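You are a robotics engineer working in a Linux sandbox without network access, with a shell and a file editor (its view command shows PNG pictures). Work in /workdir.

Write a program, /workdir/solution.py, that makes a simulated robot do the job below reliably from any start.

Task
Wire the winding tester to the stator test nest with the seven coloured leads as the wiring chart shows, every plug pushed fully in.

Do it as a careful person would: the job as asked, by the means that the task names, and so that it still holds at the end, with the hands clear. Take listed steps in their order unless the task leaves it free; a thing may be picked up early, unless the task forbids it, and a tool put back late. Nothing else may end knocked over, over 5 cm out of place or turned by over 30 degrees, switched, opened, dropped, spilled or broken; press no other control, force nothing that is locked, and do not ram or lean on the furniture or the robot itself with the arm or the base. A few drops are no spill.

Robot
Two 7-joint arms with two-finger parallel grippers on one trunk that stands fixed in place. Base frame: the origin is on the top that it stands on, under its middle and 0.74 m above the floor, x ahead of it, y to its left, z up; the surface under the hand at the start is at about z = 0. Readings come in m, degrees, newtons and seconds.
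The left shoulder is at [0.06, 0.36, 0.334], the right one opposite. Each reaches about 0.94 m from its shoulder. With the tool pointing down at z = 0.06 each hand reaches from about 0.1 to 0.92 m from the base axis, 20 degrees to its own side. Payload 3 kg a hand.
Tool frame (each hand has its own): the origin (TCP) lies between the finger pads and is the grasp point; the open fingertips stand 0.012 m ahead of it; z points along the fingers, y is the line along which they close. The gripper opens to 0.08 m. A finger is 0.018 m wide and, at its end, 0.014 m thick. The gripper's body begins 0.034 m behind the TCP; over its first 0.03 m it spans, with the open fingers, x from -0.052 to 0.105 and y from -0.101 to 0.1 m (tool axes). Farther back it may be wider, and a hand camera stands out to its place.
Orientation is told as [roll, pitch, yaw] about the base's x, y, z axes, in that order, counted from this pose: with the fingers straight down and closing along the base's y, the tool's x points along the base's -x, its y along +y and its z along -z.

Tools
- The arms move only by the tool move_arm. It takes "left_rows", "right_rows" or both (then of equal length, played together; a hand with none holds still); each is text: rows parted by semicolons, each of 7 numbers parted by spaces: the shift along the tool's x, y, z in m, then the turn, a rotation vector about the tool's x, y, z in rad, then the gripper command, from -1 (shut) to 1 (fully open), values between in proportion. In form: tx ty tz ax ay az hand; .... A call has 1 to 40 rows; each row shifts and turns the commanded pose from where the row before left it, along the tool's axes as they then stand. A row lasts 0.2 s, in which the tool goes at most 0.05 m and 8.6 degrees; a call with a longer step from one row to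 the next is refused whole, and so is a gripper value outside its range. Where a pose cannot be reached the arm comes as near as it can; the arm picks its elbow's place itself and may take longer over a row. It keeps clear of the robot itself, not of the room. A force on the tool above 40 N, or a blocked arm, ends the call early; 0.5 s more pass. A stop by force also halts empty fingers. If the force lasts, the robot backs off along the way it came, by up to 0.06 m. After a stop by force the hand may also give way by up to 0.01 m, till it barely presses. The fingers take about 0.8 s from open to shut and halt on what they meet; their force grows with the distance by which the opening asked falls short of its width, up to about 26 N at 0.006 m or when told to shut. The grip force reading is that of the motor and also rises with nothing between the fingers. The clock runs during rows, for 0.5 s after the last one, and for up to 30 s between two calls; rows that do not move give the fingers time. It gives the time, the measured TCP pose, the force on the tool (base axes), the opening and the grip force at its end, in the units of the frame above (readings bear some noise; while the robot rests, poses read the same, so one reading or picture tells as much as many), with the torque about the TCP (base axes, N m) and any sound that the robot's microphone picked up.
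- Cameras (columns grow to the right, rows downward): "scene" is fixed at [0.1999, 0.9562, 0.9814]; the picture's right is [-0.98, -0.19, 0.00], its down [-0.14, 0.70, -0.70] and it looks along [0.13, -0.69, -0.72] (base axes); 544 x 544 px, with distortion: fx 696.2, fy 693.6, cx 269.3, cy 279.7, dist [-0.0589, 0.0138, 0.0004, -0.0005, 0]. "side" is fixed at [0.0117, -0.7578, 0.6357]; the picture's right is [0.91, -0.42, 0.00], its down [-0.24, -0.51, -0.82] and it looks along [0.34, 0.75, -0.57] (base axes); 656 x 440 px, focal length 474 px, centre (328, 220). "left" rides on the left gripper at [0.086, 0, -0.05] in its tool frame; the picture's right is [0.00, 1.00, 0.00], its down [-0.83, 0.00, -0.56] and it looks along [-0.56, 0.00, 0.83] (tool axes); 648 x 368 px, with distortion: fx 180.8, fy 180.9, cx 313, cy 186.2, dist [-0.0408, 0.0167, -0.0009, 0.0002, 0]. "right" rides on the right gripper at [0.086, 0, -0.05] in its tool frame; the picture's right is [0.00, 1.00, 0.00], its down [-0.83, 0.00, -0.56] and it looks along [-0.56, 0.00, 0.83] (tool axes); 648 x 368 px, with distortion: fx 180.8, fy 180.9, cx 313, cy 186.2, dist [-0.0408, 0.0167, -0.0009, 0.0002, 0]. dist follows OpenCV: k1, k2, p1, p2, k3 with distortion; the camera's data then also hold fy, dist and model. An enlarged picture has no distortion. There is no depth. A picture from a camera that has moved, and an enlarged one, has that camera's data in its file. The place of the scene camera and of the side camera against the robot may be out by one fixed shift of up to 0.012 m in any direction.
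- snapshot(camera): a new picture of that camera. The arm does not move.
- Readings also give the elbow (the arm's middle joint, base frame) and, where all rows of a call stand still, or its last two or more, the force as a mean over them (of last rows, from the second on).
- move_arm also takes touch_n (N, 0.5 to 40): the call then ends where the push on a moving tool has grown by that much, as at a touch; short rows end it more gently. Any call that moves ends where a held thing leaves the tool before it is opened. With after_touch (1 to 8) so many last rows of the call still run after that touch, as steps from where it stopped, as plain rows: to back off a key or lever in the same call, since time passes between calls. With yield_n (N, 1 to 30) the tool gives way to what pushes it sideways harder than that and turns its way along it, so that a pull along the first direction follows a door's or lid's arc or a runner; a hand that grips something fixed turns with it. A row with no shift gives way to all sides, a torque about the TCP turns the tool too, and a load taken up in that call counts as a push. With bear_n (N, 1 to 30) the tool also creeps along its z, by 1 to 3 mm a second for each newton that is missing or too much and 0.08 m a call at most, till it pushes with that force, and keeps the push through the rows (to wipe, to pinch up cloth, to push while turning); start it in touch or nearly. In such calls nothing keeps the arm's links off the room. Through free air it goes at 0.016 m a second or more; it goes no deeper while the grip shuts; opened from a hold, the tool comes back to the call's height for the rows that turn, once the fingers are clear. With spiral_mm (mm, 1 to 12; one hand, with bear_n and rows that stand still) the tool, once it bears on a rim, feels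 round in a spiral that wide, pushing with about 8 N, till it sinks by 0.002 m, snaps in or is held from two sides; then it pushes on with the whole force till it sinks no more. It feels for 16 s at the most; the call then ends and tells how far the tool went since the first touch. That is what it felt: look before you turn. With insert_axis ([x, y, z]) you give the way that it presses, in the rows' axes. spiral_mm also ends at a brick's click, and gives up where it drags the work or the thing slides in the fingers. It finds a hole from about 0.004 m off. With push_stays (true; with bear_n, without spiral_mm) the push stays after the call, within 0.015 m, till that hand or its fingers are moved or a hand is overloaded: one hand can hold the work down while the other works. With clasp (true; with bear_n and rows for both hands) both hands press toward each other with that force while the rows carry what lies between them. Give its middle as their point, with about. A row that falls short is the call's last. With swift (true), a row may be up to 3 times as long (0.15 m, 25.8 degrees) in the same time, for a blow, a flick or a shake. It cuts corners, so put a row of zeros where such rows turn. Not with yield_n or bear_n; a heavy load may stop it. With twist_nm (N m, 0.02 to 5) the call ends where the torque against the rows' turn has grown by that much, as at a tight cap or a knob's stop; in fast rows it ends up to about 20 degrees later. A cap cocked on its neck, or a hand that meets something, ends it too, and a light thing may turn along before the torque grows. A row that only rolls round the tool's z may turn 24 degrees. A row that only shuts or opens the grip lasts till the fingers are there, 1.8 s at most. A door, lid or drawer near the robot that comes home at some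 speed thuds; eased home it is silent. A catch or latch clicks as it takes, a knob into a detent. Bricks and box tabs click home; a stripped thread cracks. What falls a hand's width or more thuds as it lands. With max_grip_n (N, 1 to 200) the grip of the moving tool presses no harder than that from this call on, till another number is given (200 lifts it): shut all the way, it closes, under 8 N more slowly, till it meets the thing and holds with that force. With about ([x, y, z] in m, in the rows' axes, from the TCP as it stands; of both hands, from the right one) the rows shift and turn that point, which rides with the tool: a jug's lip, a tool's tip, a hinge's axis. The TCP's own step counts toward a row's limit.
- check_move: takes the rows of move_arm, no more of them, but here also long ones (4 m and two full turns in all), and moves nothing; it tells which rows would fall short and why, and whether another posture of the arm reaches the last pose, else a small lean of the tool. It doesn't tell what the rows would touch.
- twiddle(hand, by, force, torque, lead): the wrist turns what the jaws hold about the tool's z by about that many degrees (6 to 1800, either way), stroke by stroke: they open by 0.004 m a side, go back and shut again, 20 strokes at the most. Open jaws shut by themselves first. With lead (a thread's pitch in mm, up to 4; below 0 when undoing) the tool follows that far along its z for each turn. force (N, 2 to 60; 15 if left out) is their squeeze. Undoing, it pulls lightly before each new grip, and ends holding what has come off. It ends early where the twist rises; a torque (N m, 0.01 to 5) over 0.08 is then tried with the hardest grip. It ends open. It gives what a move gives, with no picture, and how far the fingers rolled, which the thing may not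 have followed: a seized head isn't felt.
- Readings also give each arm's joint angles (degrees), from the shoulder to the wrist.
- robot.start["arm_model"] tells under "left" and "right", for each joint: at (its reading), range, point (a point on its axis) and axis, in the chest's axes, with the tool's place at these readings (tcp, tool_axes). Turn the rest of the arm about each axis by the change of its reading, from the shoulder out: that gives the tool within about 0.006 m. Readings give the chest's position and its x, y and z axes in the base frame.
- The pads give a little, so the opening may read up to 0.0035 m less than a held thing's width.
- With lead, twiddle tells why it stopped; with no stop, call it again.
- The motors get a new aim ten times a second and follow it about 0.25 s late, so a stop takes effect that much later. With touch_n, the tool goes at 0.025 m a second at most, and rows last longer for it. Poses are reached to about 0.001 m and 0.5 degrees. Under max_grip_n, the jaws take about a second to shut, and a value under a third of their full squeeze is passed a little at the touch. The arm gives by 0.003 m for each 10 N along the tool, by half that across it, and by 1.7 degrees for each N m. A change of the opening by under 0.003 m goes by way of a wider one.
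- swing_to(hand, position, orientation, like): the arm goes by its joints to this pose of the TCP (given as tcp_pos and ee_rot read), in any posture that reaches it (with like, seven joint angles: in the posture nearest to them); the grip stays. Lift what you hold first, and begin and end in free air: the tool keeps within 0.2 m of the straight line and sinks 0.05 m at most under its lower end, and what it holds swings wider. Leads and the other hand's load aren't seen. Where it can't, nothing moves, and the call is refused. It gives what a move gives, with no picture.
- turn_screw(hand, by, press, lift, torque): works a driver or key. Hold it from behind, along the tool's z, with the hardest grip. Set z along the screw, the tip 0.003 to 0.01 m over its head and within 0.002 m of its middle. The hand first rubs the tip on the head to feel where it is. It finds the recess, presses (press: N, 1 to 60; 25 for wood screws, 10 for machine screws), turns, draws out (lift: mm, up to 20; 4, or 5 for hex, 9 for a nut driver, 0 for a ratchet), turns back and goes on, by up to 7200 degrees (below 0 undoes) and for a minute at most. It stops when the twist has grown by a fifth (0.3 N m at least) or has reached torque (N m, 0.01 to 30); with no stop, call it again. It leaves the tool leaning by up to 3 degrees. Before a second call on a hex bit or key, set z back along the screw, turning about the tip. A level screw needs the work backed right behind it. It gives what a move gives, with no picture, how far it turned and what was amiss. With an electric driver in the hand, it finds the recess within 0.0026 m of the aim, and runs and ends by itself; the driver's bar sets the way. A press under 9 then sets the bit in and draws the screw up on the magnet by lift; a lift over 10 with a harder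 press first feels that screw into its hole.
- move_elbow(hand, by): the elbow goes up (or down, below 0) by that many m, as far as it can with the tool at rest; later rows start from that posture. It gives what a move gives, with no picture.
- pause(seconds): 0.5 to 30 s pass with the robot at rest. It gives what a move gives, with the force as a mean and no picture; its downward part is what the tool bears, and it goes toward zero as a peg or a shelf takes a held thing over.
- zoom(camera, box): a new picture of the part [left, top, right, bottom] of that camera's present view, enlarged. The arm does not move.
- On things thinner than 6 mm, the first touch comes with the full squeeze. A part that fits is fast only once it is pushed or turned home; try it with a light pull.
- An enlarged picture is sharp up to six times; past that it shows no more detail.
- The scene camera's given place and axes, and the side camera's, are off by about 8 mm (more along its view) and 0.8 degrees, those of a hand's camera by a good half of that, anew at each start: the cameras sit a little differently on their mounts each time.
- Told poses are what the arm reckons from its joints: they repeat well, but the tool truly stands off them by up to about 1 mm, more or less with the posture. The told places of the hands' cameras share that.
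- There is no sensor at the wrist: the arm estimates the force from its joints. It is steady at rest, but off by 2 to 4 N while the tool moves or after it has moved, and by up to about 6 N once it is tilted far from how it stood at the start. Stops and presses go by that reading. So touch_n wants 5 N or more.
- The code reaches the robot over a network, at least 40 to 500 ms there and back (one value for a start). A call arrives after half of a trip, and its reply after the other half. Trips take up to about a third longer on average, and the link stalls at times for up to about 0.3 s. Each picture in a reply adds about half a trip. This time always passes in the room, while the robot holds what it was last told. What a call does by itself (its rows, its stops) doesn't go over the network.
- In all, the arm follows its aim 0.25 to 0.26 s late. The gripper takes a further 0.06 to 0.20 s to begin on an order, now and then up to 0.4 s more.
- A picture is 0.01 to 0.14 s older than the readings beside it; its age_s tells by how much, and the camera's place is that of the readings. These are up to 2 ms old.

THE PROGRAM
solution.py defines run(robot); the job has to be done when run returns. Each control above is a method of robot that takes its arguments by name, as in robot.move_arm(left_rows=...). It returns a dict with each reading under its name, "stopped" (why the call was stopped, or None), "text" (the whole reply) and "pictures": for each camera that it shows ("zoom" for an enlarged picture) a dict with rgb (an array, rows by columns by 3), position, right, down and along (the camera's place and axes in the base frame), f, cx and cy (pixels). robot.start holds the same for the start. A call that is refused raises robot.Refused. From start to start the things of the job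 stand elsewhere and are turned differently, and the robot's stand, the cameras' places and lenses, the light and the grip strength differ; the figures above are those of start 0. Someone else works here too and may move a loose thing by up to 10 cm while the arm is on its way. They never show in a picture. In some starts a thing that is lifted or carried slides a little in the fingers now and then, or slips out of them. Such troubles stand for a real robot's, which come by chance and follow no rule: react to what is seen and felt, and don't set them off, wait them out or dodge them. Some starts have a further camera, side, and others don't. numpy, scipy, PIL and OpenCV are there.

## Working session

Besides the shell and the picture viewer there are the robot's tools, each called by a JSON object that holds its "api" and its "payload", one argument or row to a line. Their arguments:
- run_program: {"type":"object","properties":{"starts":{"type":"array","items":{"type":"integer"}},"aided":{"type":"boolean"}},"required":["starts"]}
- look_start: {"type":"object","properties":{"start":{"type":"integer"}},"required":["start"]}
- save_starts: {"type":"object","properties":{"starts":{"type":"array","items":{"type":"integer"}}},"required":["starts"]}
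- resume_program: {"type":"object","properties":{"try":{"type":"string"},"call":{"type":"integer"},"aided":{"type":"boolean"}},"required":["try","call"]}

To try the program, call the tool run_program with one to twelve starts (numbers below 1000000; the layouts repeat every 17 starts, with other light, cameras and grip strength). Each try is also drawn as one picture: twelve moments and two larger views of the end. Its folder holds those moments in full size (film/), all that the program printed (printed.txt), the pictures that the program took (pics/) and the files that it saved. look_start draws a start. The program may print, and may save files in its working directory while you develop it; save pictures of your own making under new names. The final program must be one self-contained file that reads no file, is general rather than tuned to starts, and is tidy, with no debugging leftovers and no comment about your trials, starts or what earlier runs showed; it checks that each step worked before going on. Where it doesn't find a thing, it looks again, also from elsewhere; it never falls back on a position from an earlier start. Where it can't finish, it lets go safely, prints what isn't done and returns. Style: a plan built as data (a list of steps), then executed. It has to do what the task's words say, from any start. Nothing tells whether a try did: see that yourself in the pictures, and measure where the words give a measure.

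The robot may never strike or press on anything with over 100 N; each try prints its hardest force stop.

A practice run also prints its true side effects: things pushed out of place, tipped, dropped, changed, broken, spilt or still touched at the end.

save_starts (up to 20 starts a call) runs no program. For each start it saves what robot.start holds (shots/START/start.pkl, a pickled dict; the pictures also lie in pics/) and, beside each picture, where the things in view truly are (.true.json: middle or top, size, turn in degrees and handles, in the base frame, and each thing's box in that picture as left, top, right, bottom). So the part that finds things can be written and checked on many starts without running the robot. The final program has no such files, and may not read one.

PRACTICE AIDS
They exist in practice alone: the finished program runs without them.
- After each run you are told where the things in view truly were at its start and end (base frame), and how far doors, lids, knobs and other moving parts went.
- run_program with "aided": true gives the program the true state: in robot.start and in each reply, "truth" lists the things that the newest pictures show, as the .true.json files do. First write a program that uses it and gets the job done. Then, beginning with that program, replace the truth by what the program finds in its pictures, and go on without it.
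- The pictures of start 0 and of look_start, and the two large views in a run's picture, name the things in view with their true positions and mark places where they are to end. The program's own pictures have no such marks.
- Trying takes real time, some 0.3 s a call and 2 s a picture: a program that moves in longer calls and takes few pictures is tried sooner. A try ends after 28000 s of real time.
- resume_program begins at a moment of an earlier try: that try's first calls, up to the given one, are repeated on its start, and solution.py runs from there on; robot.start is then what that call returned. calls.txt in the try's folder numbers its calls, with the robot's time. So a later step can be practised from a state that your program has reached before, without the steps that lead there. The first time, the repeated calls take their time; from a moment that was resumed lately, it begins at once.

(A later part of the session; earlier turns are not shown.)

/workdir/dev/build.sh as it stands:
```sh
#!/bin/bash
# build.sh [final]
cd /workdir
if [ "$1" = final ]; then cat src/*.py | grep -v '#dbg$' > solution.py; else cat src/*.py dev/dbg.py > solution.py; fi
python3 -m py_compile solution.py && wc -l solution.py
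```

```bash
cd /workdir; cp /tmp/f_before.py src/f_job.py; dev/build.sh final; python3 /tmp/names.py 2>&1 | tail -20; grep -n "log(\|dump(\|truth\|#dbg\|open(" solution.py; awk '{ if (length($0)>m) m=length($0) } END {print m}' solution.py; grep -n "#" solution.py | grep -v -- "-----" | cut -c1-150; cp solution.py keep/v023_final.py; cp -r src keep/src023; sed -n '/def shed/,/def swerve/p;/def leave_plug/,/checking/p' solution.py
```

```text
1427 solution.py
unused local logs find_rows
unused local collar find_rows
unused local yaw find_rows
unused local grip rows
unused local spacing box_points
unused local colour open_boxes
unused local length plugs
unused local hue lead_colours
unused local model plug_gap
unused local image slopes
unused local colour bulky
unused local robot __init__
unused local aside view_sockets
unused local sights calibrate
unused local later next_to_spread
unused local face at_ease
unused local yaw at_ease
unused local end hands_for
unused local flush gaps
longest line 132
138:    logs = np.log(cv2.GaussianBlur(view.rgb, (0, 0), 0.8) + 4) @ COLLAR_CONTRAST
170:    return np.median(np.log(view.sample(panel.socket(np.arange(0.5, 6))[None]) + 4) @ [-0.5, 1, -0.5])
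179:    patch = cv2.GaussianBlur(np.log(view.sample(grid) + 4) @ COLLAR_CONTRAST, (0, 0), 1.5)
531:    logs = np.log(rgb + 6) - np.log(bench + 6)
565:    fit = np.linalg.norm([cv2.matchTemplate(slopes(np.log(channel + 6), 0.011), model, cv2.TM_CCORR)
603:    tint = np.log(rgb + 6) - np.log(np.median(rgb[seen], axis=0) + 6)
608:        use = use & (abs(np.log((rgb + 6) / (smooth + 6)).mean(-1)) < 0.12)
132
12:# The wiring chart (lead, tester socket, nest socket) and the socket labels from left to right.
28:# Sizes of the things, in metres.
111:# The mix of the colour channels in which a collar is darker than either panel.
412:# The hand in its tool's axes: palm, the block before it, camera, wrist and fingers.
442:# The robot's mast with its bracket, and the arms' feet with the berth that the arms keep from them.
513:# A plug's half width by the distance behind the rear of its body.
562:    # The outline places the plug roughly, the step at the rear of its body exactly.
636:        # The glossy top of a black plug can be as light as the bench.
736:BESIDE_PLUG = 0.019  # the opening at which the fingers fit between neighbouring plugs
737:TUG = 12  # newtons; a lead that pulls back harder has caught on something
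768:    whole: bool = False  # whether to lift the whole lead and lay both its ends anew
1079:        # A plug that is not lifted off the bench trails behind the hand.
1098:            # The springy cable keeps the plug only where it points on along the rest of the lead.
1105:        # A cable is let go while it hangs: pressed onto the bench, it would spring up over the finger pads.
1143:        # The robot's own white parts can pass for the white lead.
1187:            # A socket that only one hand reaches comes first, while the lead can still be laid anywhere.
1227:        # Lanes along the panels, by depth and the hand's pitch; the last one passes the hand's own shoulder.
1319:                # The plug sits askew in the fingers; back on the socket's axis, the pin turns it straight.
1331:            # A cable has caught on a finger.
    def shed(self):
        """Open wide and rise; slip out from under a cable that is seen or felt to stay on a finger."""
        # The robot's own white parts can pass for the white lead.
        colours = [colour for colour in COLOURS if colour == self.held or colour != "white"]
        colours.sort(key=lambda colour: colour != self.held)
        hand, self.held = self.hand, None
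        hand.grip(FULL_OPENING)
        above = hand.pose.at_height(0.14)
        for ahead, guess in ((0.03, 1), (-0.02, -1), (0.03, -1), (-0.02, 1)):
            hand.move(hand.pose.at_height(0.14), step=0.02, touch_n=TUG)
            self.last_release = hand, above
            side = hanging_side(hand.look(hand.pose.at, 2), self.room, colours)
            if not side and not (self.room.filled and self.rise(hand, touch_n=TUG)):
                return
            self.swerve(hand, side or guess, ahead)

    def swerve(self, hand, side, ahead):
    def leave_plug(self):
        """Let go of a plug in its socket and lift the fingers out from between its neighbours."""
        hand, inward, self.held = self.hand, heading(self.hand.pose.yaw), None
        hand.release_pressing(0.002 * inward, BESIDE_PLUG)
        hand.go(hand.pose.moved(0.02 * UP), step=0.01)
        before = replace(hand.pose.moved(-0.08 * inward), pitch=0).at_height(0.14)
        if self.rise(hand, touch_n=TUG):
            # A cable has caught on a finger.
            hand.move(before, step=0.02, touch_n=TUG)
            self.shed()

    # ------------------------------------------------------------ checking
```

{"api": "run_program", "payload": {
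  "starts": [53,57,60,62,46,50,52,55,58,61,64,107]
}}

```text
start 53: the program ran to its end; ended at 1681 s after 852 calls; force stops 1, the hardest at 40 N; side effects: none; picture: runs/023_start53/film.png
truly, at the start (base frame, m): white test lead middle [0.198, -0.063, 0.003]; white plug middle [0.186, 0.207, 0.006], turned 175.0 degrees; white plug middle [0.211, -0.332, 0.006], turned 138.0 degrees; red test lead middle [0.241, -0.042, 0.003]; red plug middle [0.238, 0.228, 0.006], turned 40.0 degrees; red plug middle [0.243, -0.312, 0.006], turned 140.0 degrees; green test lead middle [0.264, -0.139, 0.003]; green plug middle [0.268, 0.131, 0.006], turned 175.0 degrees; green plug middle [0.261, -0.409, 0.006], turned 166.0 degrees; black test lead middle [0.297, -0.052, 0.003]; black plug middle [0.292, 0.218, 0.006], turned 175.0 degrees; black plug middle [0.303, -0.322, 0.006], turned 135.0 degrees; yellow test lead middle [0.33, -0.13, 0.003]; yellow plug middle [0.33, 0.14, 0.006], turned 178.0 degrees; yellow plug middle [0.33, -0.4, 0.006], turned 177.0 degrees; orange test lead middle [0.407, -0.011, 0.003]
truly, at the end (base frame, m): white test lead middle [0.319, -0.134, 0.029]; white plug middle [0.433, 0.04, 0.045], turned 96.0 degrees; white plug middle [0.433, -0.304, 0.045], turned -40.0 degrees; red test lead middle [0.307, 0.004, 0.02]; red plug middle [0.433, 0.136, 0.045], turned 85.0 degrees; red plug middle [0.433, -0.144, 0.045], turned -164.0 degrees; green test lead middle [0.299, -0.17, 0.022]; green plug middle [0.433, -0.056, 0.045], turned -91.0 degrees; green plug middle [0.433, -0.24, 0.045], turned -90.0 degrees; black test lead middle [0.335, -0.162, 0.025]; black plug middle [0.433, 0.008, 0.045],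 turned 91.0 degrees; black plug middle [0.433, -0.336, 0.045], turned -91.0 degrees; yellow test lead middle [0.322, -0.007, 0.025]; yellow plug middle [0.433, 0.104, 0.045], turned -38.0 degrees; yellow plug middle [0.433, -0.176, 0.045], turned -91.0 degrees; orange test lead middle [0.317, -0.135, 0.017]
All seven leads are in, every plug fully.

start 57: the program ran to its end; ended at 2288 s after 1051 calls; force stops 1, the hardest at 40 N; side effects: none; picture: runs/023_start57/film.png
truly, at the start (base frame, m): white test lead middle [0.24, -0.115, 0.003]; white plug middle [0.179, 0.148, 0.006], turned 169.0 degrees; white plug middle [0.301, -0.378, 0.006], turned 170.0 degrees; red test lead middle [0.259, 0.109, 0.003]; red plug middle [0.273, 0.378, 0.006], turned 45.0 degrees; red plug middle [0.212, -0.153, 0.007], turned -116.0 degrees; green test lead middle [0.399, -0.118, 0.004]; green plug middle [0.439, 0.149, 0.007], turned -160.0 degrees; green plug middle [0.365, -0.386, 0.006], turned 14.0 degrees; black test lead middle [0.419, 0.077, 0.003]; black plug middle [0.416, 0.347, 0.006], turned 163.0 degrees; black plug middle [0.421, -0.193, 0.007], turned -100.0 degrees; yellow test lead middle [0.279, 0.002, 0.003]; yellow plug middle [0.217, 0.261, 0.007], turned -141.0 degrees; yellow plug middle [0.3, -0.267, 0.006], turned 89.0 degrees; orange test lead middle [0.359, 0.079, 0.003]
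truly, at the end (base frame, m): white test lead middle [0.32, -0.03, 0.025]; white plug middle [0.433, 0.14, 0.045], turned 17.0 degrees; white plug middle [0.433, -0.204, 0.045], turned -96.0 degrees; red test lead middle [0.306, 0.098, 0.021]; red plug middle [0.433, 0.236, 0.045], turned 79.0 degrees; red plug middle [0.433, -0.044, 0.045], turned -112.0 degrees; green test lead middle [0.384, -0.12, 0.044]; green plug middle [0.433, 0.044, 0.045], turned -90.0 degrees; green plug middle [0.433, -0.14, 0.045], turned -89.0 degrees; black test lead middle [0.34, -0.052, 0.018]; black plug middle [0.433, 0.108, 0.045], turned 89.0 degrees; black plug middle [0.433, -0.236, 0.045], turned 91.0 degrees; yellow test lead middle [0.31, 0.051, 0.017]; yellow plug middle [0.433, 0.204, 0.045], turned -90.0 degrees; yellow plug middle [0.433, -0.076, 0.045], turned -90.0 degrees; orange test lead middle [0.332, -0.044, 0.034]
All seven leads are in, every plug fully.

start 60: the program ran to its end; ended at 2173 s after 993 calls; force stops 2, the hardest at 47 N; side effects: none; picture: runs/023_start60/film.png
truly, at the start (base frame, m): white test lead middle [0.224, -0.166, 0.003]; white plug middle [0.208, 0.103, 0.006], turned 163.0 degrees; white plug middle [0.237, -0.436, 0.006], turned 153.0 degrees; red test lead middle [0.204, -0.066, 0.003]; red plug middle [0.173, 0.202, 0.006], turned 17.0 degrees; red plug middle [0.239, -0.334, 0.007], turned -80.0 degrees; green test lead middle [0.284, -0.147, 0.003]; green plug middle [0.272, 0.123, 0.006], turned 167.0 degrees; green plug middle [0.298, -0.417, 0.006], turned 110.0 degrees; black test lead middle [0.31, -0.053, 0.003]; black plug middle [0.32, 0.216, 0.006], turned 171.0 degrees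; black plug middle [0.313, -0.322, 0.006], turned 165.0 degrees; yellow test lead middle [0.344, -0.145, 0.003]; yellow plug middle [0.333, 0.124, 0.006], turned 179.0 degrees; yellow plug middle [0.356, -0.415, 0.006], turned 176.0 degrees; orange test lead middle [0.416, -0.158, 0.003]
truly, at the end (base frame, m): white test lead middle [0.32, -0.133, 0.037]; white plug middle [0.433, 0.04, 0.045], turned -69.0 degrees; white plug middle [0.433, -0.304, 0.045], turned -90.0 degrees; red test lead middle [0.306, 0.004, 0.023]; red plug middle [0.433, 0.136, 0.045], turned 13.0 degrees; red plug middle [0.433, -0.144, 0.045], turned 94.0 degrees; green test lead middle [0.301, -0.121, 0.03]; green plug middle [0.433, -0.056, 0.045], turned -169.0 degrees; green plug middle [0.433, -0.24, 0.045], turned -91.0 degrees; black test lead middle [0.341, -0.143, 0.033]; black plug middle [0.433, 0.008, 0.045], turned -90.0 degrees; black plug middle [0.433, -0.336, 0.045], turned -17.0 degrees; yellow test lead middle [0.328, -0.064, 0.037]; yellow plug middle [0.433, 0.104, 0.045], turned -90.0 degrees; yellow plug middle [0.433, -0.176, 0.045], turned -90.0 degrees; orange test lead middle [0.348, -0.156, 0.015]
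All seven leads are in, every plug fully.

start 62: the program ran to its end; ended at 1431 s after 694 calls; force stops 0; side effects: none; picture: runs/023_start62/film.png
truly, at the start (base frame, m): white test lead middle [0.17, -0.069, 0.003]; white plug middle [0.165, 0.201, 0.006], turned 177.0 degrees; white plug middle [0.182, -0.337, 0.006], turned -177.0 degrees; red test lead middle [0.213, 0.054, 0.002]; red plug middle [0.244, 0.322, 0.006], turned 93.0 degrees; red plug middle [0.174, -0.213, 0.007], turned 84.0 degrees; green test lead middle [0.39, -0.22, 0.003]; green plug middle [0.434, 0.045, 0.007], turned -105.0 degrees; green plug middle [0.376, -0.485, 0.006], turned 96.0 degrees; black test lead middle [0.286, -0.067, 0.003]; black plug middle [0.292, 0.203, 0.006], turned -179.0 degrees; black plug middle [0.287, -0.336, 0.006], turned -164.0 degrees; yellow test lead middle [0.411, -0.058, 0.003]; yellow plug middle [0.422, 0.207, 0.006], turned 152.0 degrees; yellow plug middle [0.423, -0.327, 0.006], turned 155.0 degrees; orange test lead middle [0.32, 0.006, 0.004]
truly, at the end (base frame, m): white test lead middle [0.318, -0.127, 0.026]; white plug middle [0.433, 0.04, 0.045], turned 52.0 degrees; white plug middle [0.433, -0.304, 0.045], turned -115.0 degrees; red test lead middle [0.307, -0.001, 0.019]; red plug middle [0.433, 0.136, 0.045], turned -25.0 degrees; red plug middle [0.433, -0.144, 0.045], turned -101.0 degrees; green test lead middle [0.303, -0.173, 0.017]; green plug middle [0.433, -0.056, 0.045], turned -90.0 degrees; green plug middle [0.433, -0.24, 0.045], turned -116.0 degrees; black test lead middle [0.326, -0.144, 0.025]; black plug middle [0.433, 0.008, 0.045], turned 68.0 degrees; black plug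 middle [0.433, -0.336, 0.045], turned -91.0 degrees; yellow test lead middle [0.318, -0.067, 0.018]; yellow plug middle [0.433, 0.104, 0.045], turned -89.0 degrees; yellow plug middle [0.433, -0.176, 0.045], turned -90.0 degrees; orange test lead middle [0.313, -0.135, 0.023]
All seven leads are in, every plug fully.

start 46: the program ran to its end; ended at 1454 s after 667 calls; force stops 0; side effects: none; picture: runs/023_start46/film.png
truly, at the start (base frame, m): white test lead middle [0.205, -0.092, 0.003]; white plug middle [0.196, 0.177, 0.006], turned -180.0 degrees; white plug middle [0.214, -0.361, 0.006], turned -7.0 degrees; red test lead middle [0.204, 0.089, 0.003]; red plug middle [0.23, 0.357, 0.006], turned 1.0 degrees; red plug middle [0.177, -0.179, 0.006], turned -172.0 degrees; green test lead middle [0.274, -0.013, 0.005]; green plug middle [0.264, 0.25, 0.006], turned 16.0 degrees; green plug middle [0.235, -0.277, 0.006], turned 179.0 degrees; black test lead middle [0.306, 0.113, 0.003]; black plug middle [0.324, 0.382, 0.006], turned 168.0 degrees; black plug middle [0.289, -0.157, 0.006], turned 21.0 degrees; yellow test lead middle [0.252, -0.007, 0.003]; yellow plug middle [0.205, 0.259, 0.007], turned -78.0 degrees; yellow plug middle [0.296, -0.274, 0.006], turned 176.0 degrees; orange test lead middle [0.362, 0.09, 0.003]
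truly, at the end (base frame, m): white test lead middle [0.32, -0.021, 0.027]; white plug middle [0.433, 0.14, 0.045], turned -65.0 degrees; white plug middle [0.433, -0.204, 0.045], turned 143.0 degrees; red test lead middle [0.328, 0.095, 0.022]; red plug middle [0.433, 0.236, 0.045], turned 62.0 degrees; red plug middle [0.433, -0.044, 0.045], turned -116.0 degrees; green test lead middle [0.31, -0.016, 0.023]; green plug middle [0.433, 0.044, 0.045], turned -89.0 degrees; green plug middle [0.433, -0.14, 0.045], turned -90.0 degrees; black test lead middle [0.327, -0.048, 0.023]; black plug middle [0.433, 0.108, 0.045], turned -90.0 degrees; black plug middle [0.433, -0.236, 0.045], turned -89.0 degrees; yellow test lead middle [0.308, 0.071, 0.019]; yellow plug middle [0.433, 0.204, 0.045], turned 88.0 degrees; yellow plug middle [0.433, -0.076, 0.045], turned -110.0 degrees; orange test lead middle [0.318, -0.034, 0.021]
All seven leads are in, every plug fully.

start 50: the program ran to its end; ended at 2022 s after 975 calls; force stops 1, the hardest at 40 N; side effects: none; picture: runs/023_start50/film.png
truly, at the start (base frame, m): white test lead middle [0.145, -0.039, 0.003]; white plug middle [0.123, 0.23, 0.006], turned 178.0 degrees; white plug middle [0.168, -0.308, 0.006], turned 140.0 degrees; red test lead middle [0.237, -0.097, 0.003]; red plug middle [0.243, 0.173, 0.006], turned 38.0 degrees; red plug middle [0.231, -0.367, 0.006], turned 138.0 degrees; green test lead middle [0.273, -0.13, 0.003]; green plug middle [0.274, 0.14, 0.006], turned 177.0 degrees; green plug middle [0.274, -0.4, 0.006], turned 171.0 degrees; black test lead middle [0.386, 0.051, 0.003]; black plug middle [0.386, 0.321, 0.006], turned -178.0 degrees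; black plug middle [0.42, -0.211, 0.007], turned -62.0 degrees; yellow test lead middle [0.327, -0.172, 0.003]; yellow plug middle [0.33, 0.098, 0.006], turned 172.0 degrees; yellow plug middle [0.324, -0.442, 0.006], turned 164.0 degrees; orange test lead middle [0.346, -0.077, 0.003]
truly, at the end (base frame, m): white test lead middle [0.323, -0.145, 0.031]; white plug middle [0.433, 0.039, 0.045], turned 51.0 degrees; white plug middle [0.433, -0.304, 0.045], turned 133.0 degrees; red test lead middle [0.322, -0.004, 0.065]; red plug middle [0.433, 0.136, 0.045], turned -96.0 degrees; red plug middle [0.433, -0.144, 0.045], turned -90.0 degrees; green test lead middle [0.3, -0.167, 0.023]; green plug middle [0.433, -0.056, 0.045], turned -90.0 degrees; green plug middle [0.433, -0.24, 0.045], turned -89.0 degrees; black test lead middle [0.327, -0.158, 0.022]; black plug middle [0.433, 0.008, 0.045], turned -90.0 degrees; black plug middle [0.433, -0.336, 0.045], turned -80.0 degrees; yellow test lead middle [0.332, -0.074, 0.032]; yellow plug middle [0.433, 0.104, 0.045], turned 46.0 degrees; yellow plug middle [0.433, -0.176, 0.045], turned 89.0 degrees; orange test lead middle [0.312, -0.178, 0.019]
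All seven leads are in, every plug fully.

start 52: the program ran to its end; ended at 1859 s after 872 calls; force stops 0; side effects: none; picture: runs/023_start52/film.png
truly, at the start (base frame, m): white test lead middle [0.167, 0.065, 0.003]; white plug middle [0.192, 0.334, 0.006], turned 168.0 degrees; white plug middle [0.143, -0.204, 0.006], turned 130.0 degrees; red test lead middle [0.254, 0.06, 0.003]; red plug middle [0.254, 0.33, 0.006], turned 39.0 degrees; red plug middle [0.253, -0.21, 0.006], turned 140.0 degrees; green test lead middle [0.265, -0.04, 0.003]; green plug middle [0.266, 0.23, 0.006], turned 176.0 degrees; green plug middle [0.266, -0.31, 0.006], turned 166.0 degrees; black test lead middle [0.296, 0.095, 0.003]; black plug middle [0.301, 0.366, 0.006], turned 173.0 degrees; black plug middle [0.292, -0.174, 0.006], turned 132.0 degrees; yellow test lead middle [0.424, -0.045, 0.003]; yellow plug middle [0.419, 0.225, 0.006], turned 177.0 degrees; yellow plug middle [0.43, -0.315, 0.006], turned 175.0 degrees; orange test lead middle [0.376, 0.121, 0.003]
truly, at the end (base frame, m): white test lead middle [0.319, -0.031, 0.029]; white plug middle [0.433, 0.14, 0.045], turned 41.0 degrees; white plug middle [0.433, -0.204, 0.045], turned 121.0 degrees; red test lead middle [0.306, 0.098, 0.021]; red plug middle [0.433, 0.236, 0.045], turned 84.0 degrees; red plug middle [0.433, -0.044, 0.045], turned -121.0 degrees; green test lead middle [0.301, -0.058, 0.02]; green plug middle [0.433, 0.044, 0.045], turned -69.0 degrees; green plug middle [0.433, -0.14, 0.045], turned -148.0 degrees; black test lead middle [0.323, -0.057, 0.024]; black plug middle [0.433, 0.108, 0.045], turned 99.0 degrees; black plug middle [0.433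, -0.236, 0.045], turned -86.0 degrees; yellow test lead middle [0.326, 0.059, 0.02]; yellow plug middle [0.433, 0.204, 0.045], turned -89.0 degrees; yellow plug middle [0.433, -0.076, 0.045], turned -90.0 degrees; orange test lead middle [0.319, -0.09, 0.023]
All seven leads are in, every plug fully.

start 55: the program ran to its end; ended at 1539 s after 755 calls; force stops 0; side effects: none; picture: runs/023_start55/film.png
truly, at the start (base frame, m): white test lead middle [0.164, 0.006, 0.003]; white plug middle [0.168, 0.276, 0.006], turned 172.0 degrees; white plug middle [0.161, -0.264, 0.006], turned 135.0 degrees; red test lead middle [0.225, 0.083, 0.003]; red plug middle [0.255, 0.351, 0.006], turned 33.0 degrees; red plug middle [0.195, -0.185, 0.006], turned 133.0 degrees; green test lead middle [0.27, -0.065, 0.003]; green plug middle [0.281, 0.205, 0.006], turned 173.0 degrees; green plug middle [0.261, -0.335, 0.006], turned 164.0 degrees; black test lead middle [0.3, 0.089, 0.003]; black plug middle [0.298, 0.36, 0.006], turned 174.0 degrees; black plug middle [0.304, -0.18, 0.006], turned 134.0 degrees; yellow test lead middle [0.317, -0.045, 0.003]; yellow plug middle [0.317, 0.225, 0.006], turned 176.0 degrees; yellow plug middle [0.318, -0.315, 0.006], turned 174.0 degrees; orange test lead middle [0.422, 0.076, 0.003]
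truly, at the end (base frame, m): white test lead middle [0.32, -0.035, 0.027]; white plug middle [0.433, 0.14, 0.045], turned -77.0 degrees; white plug middle [0.433, -0.204, 0.045], turned 168.0 degrees; red test lead middle [0.306, 0.096, 0.02]; red plug middle [0.433, 0.236, 0.045], turned -100.0 degrees; red plug middle [0.433, -0.044, 0.045], turned 125.0 degrees; green test lead middle [0.297, -0.044, 0.019]; green plug middle [0.433, 0.044, 0.045], turned 75.0 degrees; green plug middle [0.433, -0.14, 0.045], turned -108.0 degrees; black test lead middle [0.328, -0.058, 0.022]; black plug middle [0.433, 0.107, 0.045], turned -88.0 degrees; black plug middle [0.433, -0.236, 0.045], turned -90.0 degrees; yellow test lead middle [0.327, 0.029, 0.024]; yellow plug middle [0.433, 0.204, 0.045], turned -89.0 degrees; yellow plug middle [0.433, -0.076, 0.045], turned 41.0 degrees; orange test lead middle [0.322, -0.08, 0.018]
All seven leads are in, every plug fully.

start 58: the program ran to its end; ended at 1434 s after 608 calls; force stops 0; side effects: none; picture: runs/023_start58/film.png
truly, at the start (base frame, m): white test lead middle [0.193, 0.078, 0.003]; white plug middle [0.207, 0.347, 0.006], turned 170.0 degrees; white plug middle [0.18, -0.192, 0.006], turned 133.0 degrees; red test lead middle [0.207, 0.003, 0.003]; red plug middle [0.225, 0.272, 0.006], turned 36.0 degrees; red plug middle [0.188, -0.266, 0.006], turned 136.0 degrees; green test lead middle [0.262, -0.025, 0.003]; green plug middle [0.272, 0.244, 0.006], turned 174.0 degrees; green plug middle [0.253, -0.295, 0.006], turned 164.0 degrees; black test lead middle [0.298, 0.067, 0.003]; black plug middle [0.288, 0.337, 0.006], turned 176.0 degrees; black plug middle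 [0.309, -0.203, 0.006], turned 136.0 degrees; yellow test lead middle [0.335, -0.066, 0.003]; yellow plug middle [0.324, 0.203, 0.006], turned 179.0 degrees; yellow plug middle [0.346, -0.336, 0.006], turned 176.0 degrees; orange test lead middle [0.413, 0.057, 0.003]
truly, at the end (base frame, m): white test lead middle [0.32, -0.041, 0.029]; white plug middle [0.433, 0.14, 0.045], turned 90.0 degrees; white plug middle [0.433, -0.204, 0.045], turned 90.0 degrees; red test lead middle [0.306, 0.097, 0.02]; red plug middle [0.433, 0.236, 0.045], turned -41.0 degrees; red plug middle [0.433, -0.044, 0.045], turned -161.0 degrees; green test lead middle [0.314, -0.035, 0.023]; green plug middle [0.433, 0.044, 0.045], turned 85.0 degrees; green plug middle [0.433, -0.14, 0.045], turned -90.0 degrees; black test lead middle [0.325, -0.049, 0.025]; black plug middle [0.433, 0.108, 0.045], turned 91.0 degrees; black plug middle [0.433, -0.236, 0.045], turned 90.0 degrees; yellow test lead middle [0.32, 0.03, 0.021]; yellow plug middle [0.433, 0.204, 0.045], turned -89.0 degrees; yellow plug middle [0.433, -0.076, 0.045], turned -145.0 degrees; orange test lead middle [0.322, -0.026, 0.018]
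All seven leads are in, every plug fully.

start 61: the program ran to its end; ended at 1724 s after 838 calls; force stops 2, the hardest at 40 N; side effects: none; picture: runs/023_start61/film.png
truly, at the start (base frame, m): white test lead middle [0.197, 0.156, 0.003]; white plug middle [0.182, 0.425, 0.006], turned 174.0 degrees; white plug middle [0.213, -0.114, 0.006], turned 119.0 degrees; red test lead middle [0.24, 0.133, 0.005]; red plug middle [0.256, 0.4, 0.006], turned 169.0 degrees; red plug middle [0.277, -0.133, 0.006], turned 11.0 degrees; green test lead middle [0.25, 0.057, 0.004]; green plug middle [0.269, 0.326, 0.006], turned 180.0 degrees; green plug middle [0.241, -0.211, 0.006], turned 5.0 degrees; black test lead middle [0.435, 0.206, 0.003]; black plug middle [0.449, 0.476, 0.006], turned 171.0 degrees; black plug middle [0.421, -0.063, 0.006], turned 130.0 degrees; yellow test lead middle [0.317, 0.04, 0.003]; yellow plug middle [0.329, 0.31, 0.006], turned 174.0 degrees; yellow plug middle [0.307, -0.23, 0.006], turned 171.0 degrees; orange test lead middle [0.366, 0.159, 0.003]
truly, at the end (base frame, m): white test lead middle [0.321, 0.076, 0.034]; white plug middle [0.433, 0.24, 0.045], turned 86.0 degrees; white plug middle [0.433, -0.104, 0.045], turned -159.0 degrees; red test lead middle [0.308, 0.194, 0.025]; red plug middle [0.433, 0.336, 0.045], turned 130.0 degrees; red plug middle [0.433, 0.056, 0.045], turned -15.0 degrees; green test lead middle [0.298, 0.054, 0.022]; green plug middle [0.433, 0.144, 0.045], turned -7.0 degrees; green plug middle [0.433, -0.04, 0.045], turned 128.0 degrees; black test lead middle [0.322, 0.039, 0.02]; black plug middle [0.433, 0.208, 0.045], turned -90.0 degrees; black plug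 middle [0.433, -0.136, 0.045], turned -90.0 degrees; yellow test lead middle [0.327, 0.124, 0.02]; yellow plug middle [0.433, 0.304, 0.045], turned -88.0 degrees; yellow plug middle [0.433, 0.024, 0.045], turned 77.0 degrees; orange test lead middle [0.323, 0.077, 0.032]
All seven leads are in, every plug fully.

start 64: the program ran to its end; ended at 1525 s after 686 calls; force stops 1, the hardest at 40 N; side effects: none; picture: runs/023_start64/film.png
truly, at the start (base frame, m): white test lead middle [0.184, 0.151, 0.003]; white plug middle [0.196, 0.421, 0.006], turned 170.0 degrees; white plug middle [0.171, -0.118, 0.006], turned 133.0 degrees; red test lead middle [0.234, 0.233, 0.003]; red plug middle [0.278, 0.499, 0.006], turned 30.0 degrees; red plug middle [0.189, -0.034, 0.006], turned 130.0 degrees; green test lead middle [0.274, 0.056, 0.003]; green plug middle [0.269, 0.326, 0.006], turned 177.0 degrees; green plug middle [0.281, -0.214, 0.006], turned 168.0 degrees; black test lead middle [0.431, 0.019, 0.003]; black plug middle [0.421, 0.289, 0.006], turned 175.0 degrees; black plug middle [0.441, -0.251, 0.006], turned 117.0 degrees; yellow test lead middle [0.325, 0.12, 0.003]; yellow plug middle [0.324, 0.389, 0.006], turned 177.0 degrees; yellow plug middle [0.327, -0.151, 0.006], turned 174.0 degrees; orange test lead middle [0.407, 0.201, 0.003]
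truly, at the end (base frame, m): white test lead middle [0.319, 0.067, 0.027]; white plug middle [0.433, 0.24, 0.045], turned -81.0 degrees; white plug middle [0.433, -0.104, 0.045], turned 116.0 degrees; red test lead middle [0.306, 0.196, 0.022]; red plug middle [0.433, 0.336, 0.045], turned -90.0 degrees; red plug middle [0.433, 0.056, 0.045], turned -147.0 degrees; green test lead middle [0.299, 0.065, 0.019]; green plug middle [0.433, 0.144, 0.045], turned 38.0 degrees; green plug middle [0.433, -0.04, 0.045], turned -163.0 degrees; black test lead middle [0.323, 0.035, 0.017]; black plug middle [0.433, 0.207, 0.045], turned -87.0 degrees; black plug middle [0.433, -0.136, 0.045], turned -109.0 degrees; yellow test lead middle [0.323, 0.13, 0.021]; yellow plug middle [0.433, 0.303, 0.045], turned -89.0 degrees; yellow plug middle [0.433, 0.023, 0.045], turned 151.0 degrees; orange test lead middle [0.323, 0.09, 0.02]
All seven leads are in, every plug fully.

start 107: the program ran to its end; ended at 2327 s after 1111 calls; force stops 3, the hardest at 40 N; side effects: none; picture: runs/023_start107/film.png
truly, at the start (base frame, m): white test lead middle [0.18, -0.281, 0.003]; white plug middle [0.221, -0.016, 0.006], turned -52.0 degrees; white plug middle [0.18, -0.55, 0.006], turned 180.0 degrees; red test lead middle [0.175, -0.06, 0.003]; red plug middle [0.115, 0.203, 0.006], turned 79.0 degrees; red plug middle [0.24, -0.323, 0.006], turned 130.0 degrees; green test lead middle [0.378, -0.314, 0.003]; green plug middle [0.413, -0.046, 0.006], turned 101.0 degrees; green plug middle [0.346, -0.582, 0.006], turned 4.0 degrees; black test lead middle [0.26, -0.16, 0.003]; black plug middle [0.211, 0.106, 0.006], turned -167.0 degrees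; black plug middle [0.307, -0.425, 0.006], turned 48.0 degrees; yellow test lead middle [0.35, -0.101, 0.003]; yellow plug middle [0.29, 0.163, 0.006], turned -173.0 degrees; yellow plug middle [0.427, -0.359, 0.006], turned -167.0 degrees; orange test lead middle [0.362, -0.108, 0.004]
truly, at the end (base frame, m): white test lead middle [0.32, -0.227, 0.024]; white plug middle [0.433, -0.06, 0.045], turned -89.0 degrees; white plug middle [0.432, -0.404, 0.045], turned -92.0 degrees; red test lead middle [0.309, -0.095, 0.018]; red plug middle [0.433, 0.036, 0.045], turned 42.0 degrees; red plug middle [0.433, -0.244, 0.045], turned -83.0 degrees; green test lead middle [0.357, -0.241, 0.036]; green plug middle [0.433, -0.156, 0.045], turned 91.0 degrees; green plug middle [0.433, -0.34, 0.045], turned -133.0 degrees; black test lead middle [0.386, -0.262, 0.042]; black plug middle [0.433, -0.092, 0.045], turned 91.0 degrees; black plug middle [0.433, -0.436, 0.045], turned -91.0 degrees; yellow test lead middle [0.323, -0.131, 0.021]; yellow plug middle [0.433, 0.004, 0.045], turned -90.0 degrees; yellow plug middle [0.433, -0.276, 0.045], turned -3.0 degrees; orange test lead middle [0.311, -0.217, 0.019]
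All seven leads are in, every plug fully.
```

```bash
cd /workdir; cmp solution.py keep/v023_final.py && echo "solution.py is the tested final build"; cat dev/ends.py; python3 dev/ends.py 023 53 57 60 62 46 50 && cp pics/m.png pics/ends023_a.png; python3 dev/ends.py 023 52 55 58 61 64 107 && cp pics/m.png pics/ends023_b.png
```

```text
solution.py is the tested final build
import sys,glob,cv2,numpy as np
rows=[]
for s in sys.argv[2:]:
    fs=sorted(glob.glob(f'/workdir/runs/{sys.argv[1]}_start{s}/pics/*_zoom.png'),key=lambda f:int(f.split('/')[-1].split('_')[0]))[-4:]
    r=np.hstack([cv2.resize(cv2.imread(f)[110:340][::-1,::-1],None,fx=.6,fy=.6,interpolation=cv2.INTER_AREA) for f in fs]); r=np.clip(r*1.25,0,255).astype(np.uint8)
    cv2.putText(r,s,(2,r.shape[0]-5),0,0.6,(0,0,255),2); rows.append(r)
cv2.imwrite('/workdir/pics/m.png',np.vstack(rows))
```

View /workdir/pics/ends023_a.png

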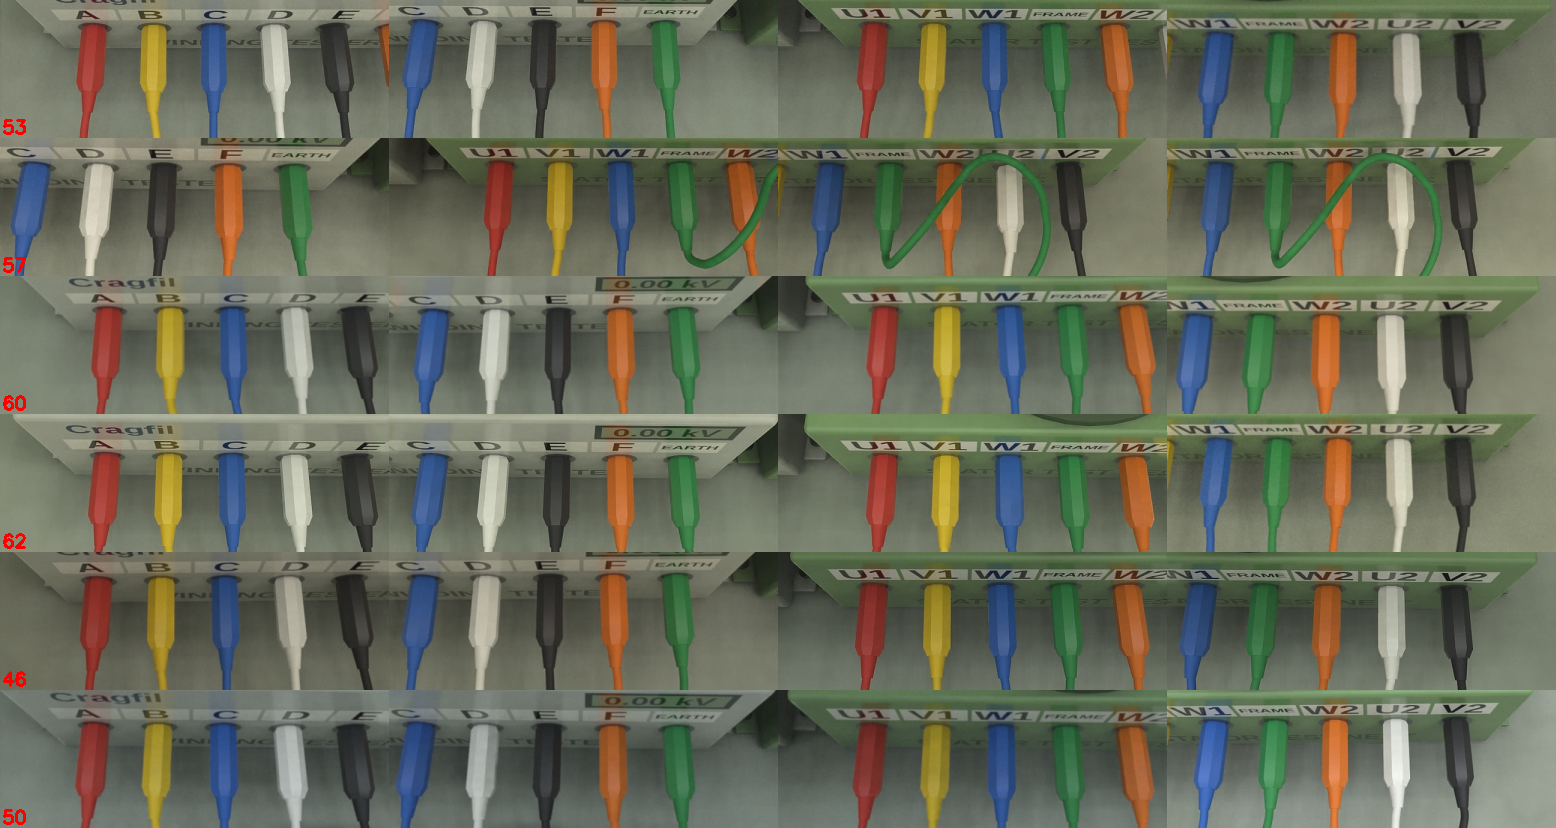

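View /workdir/pics/ends023_b.png

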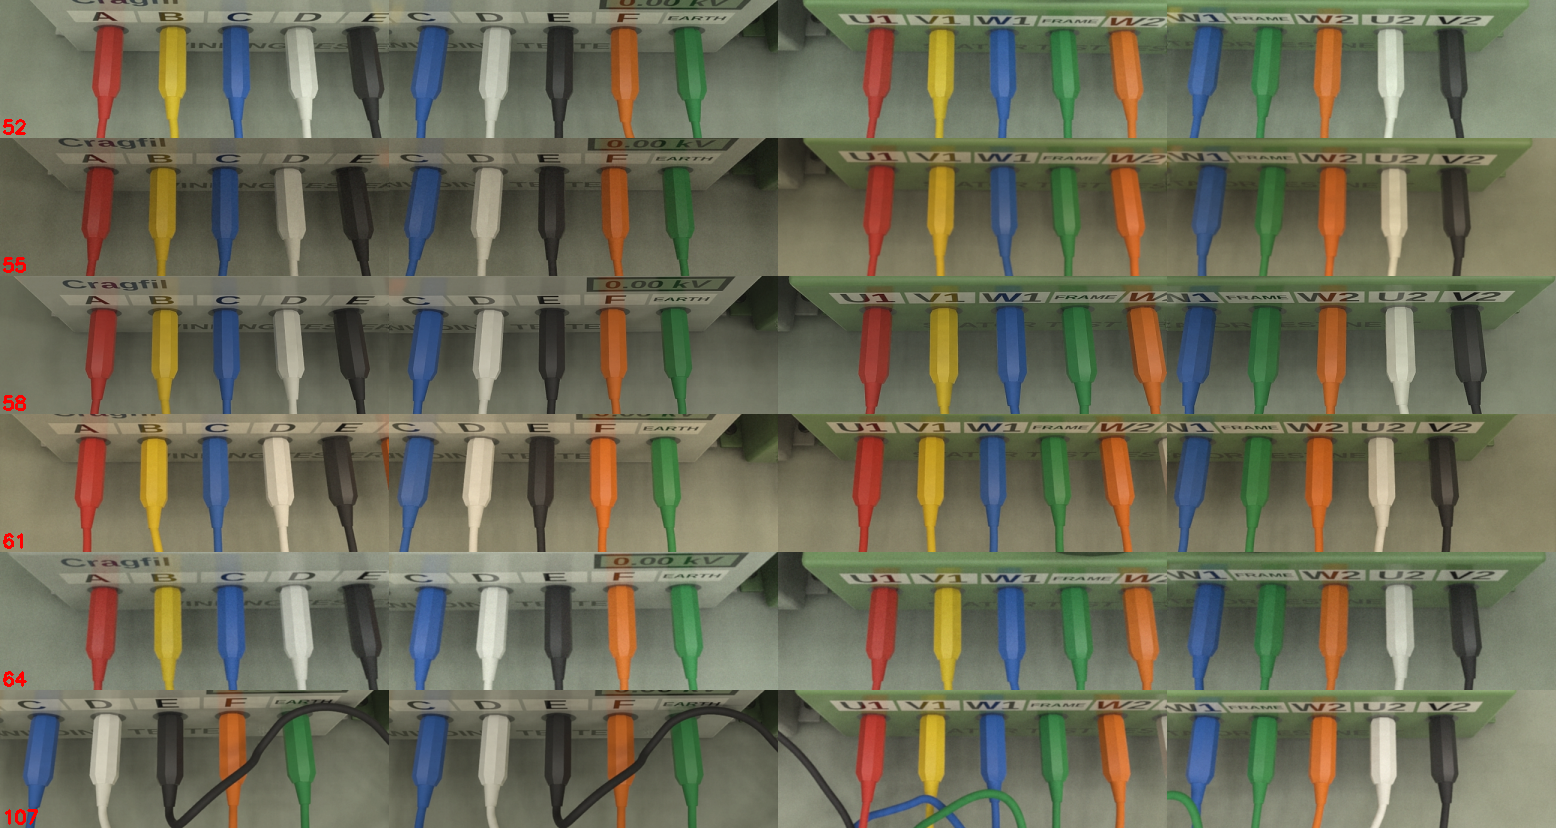

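```bash
cd /workdir; ls runs/023_start60; cat runs/023_start60/printed.txt; awk '{ $1=$2=$3=""; print }' runs/023_start60/calls.txt | sort | uniq -c | sort -rn | head; grep -il "stop" runs/023_start60/*.txt runs/023_start60/*.json 2>/dev/null; for s in 53 57 60 62 46 50 52 55 58 61 64 107; do echo -n "$s: "; cat runs/023_start$s/printed.txt; done
```

```text
calls.txt
film
film.png
pics
printed.txt
solution.py
All seven leads are in, every plug fully.
    606    move_arm
    205    zoom
     91    swing_to
     91    check_move
53: All seven leads are in, every plug fully.
57: All seven leads are in, every plug fully.
60: All seven leads are in, every plug fully.
62: All seven leads are in, every plug fully.
46: All seven leads are in, every plug fully.
50: All seven leads are in, every plug fully.
52: All seven leads are in, every plug fully.
55: All seven leads are in, every plug fully.
58: All seven leads are in, every plug fully.
61: All seven leads are in, every plug fully.
64: All seven leads are in, every plug fully.
107: All seven leads are in, every plug fully.
```

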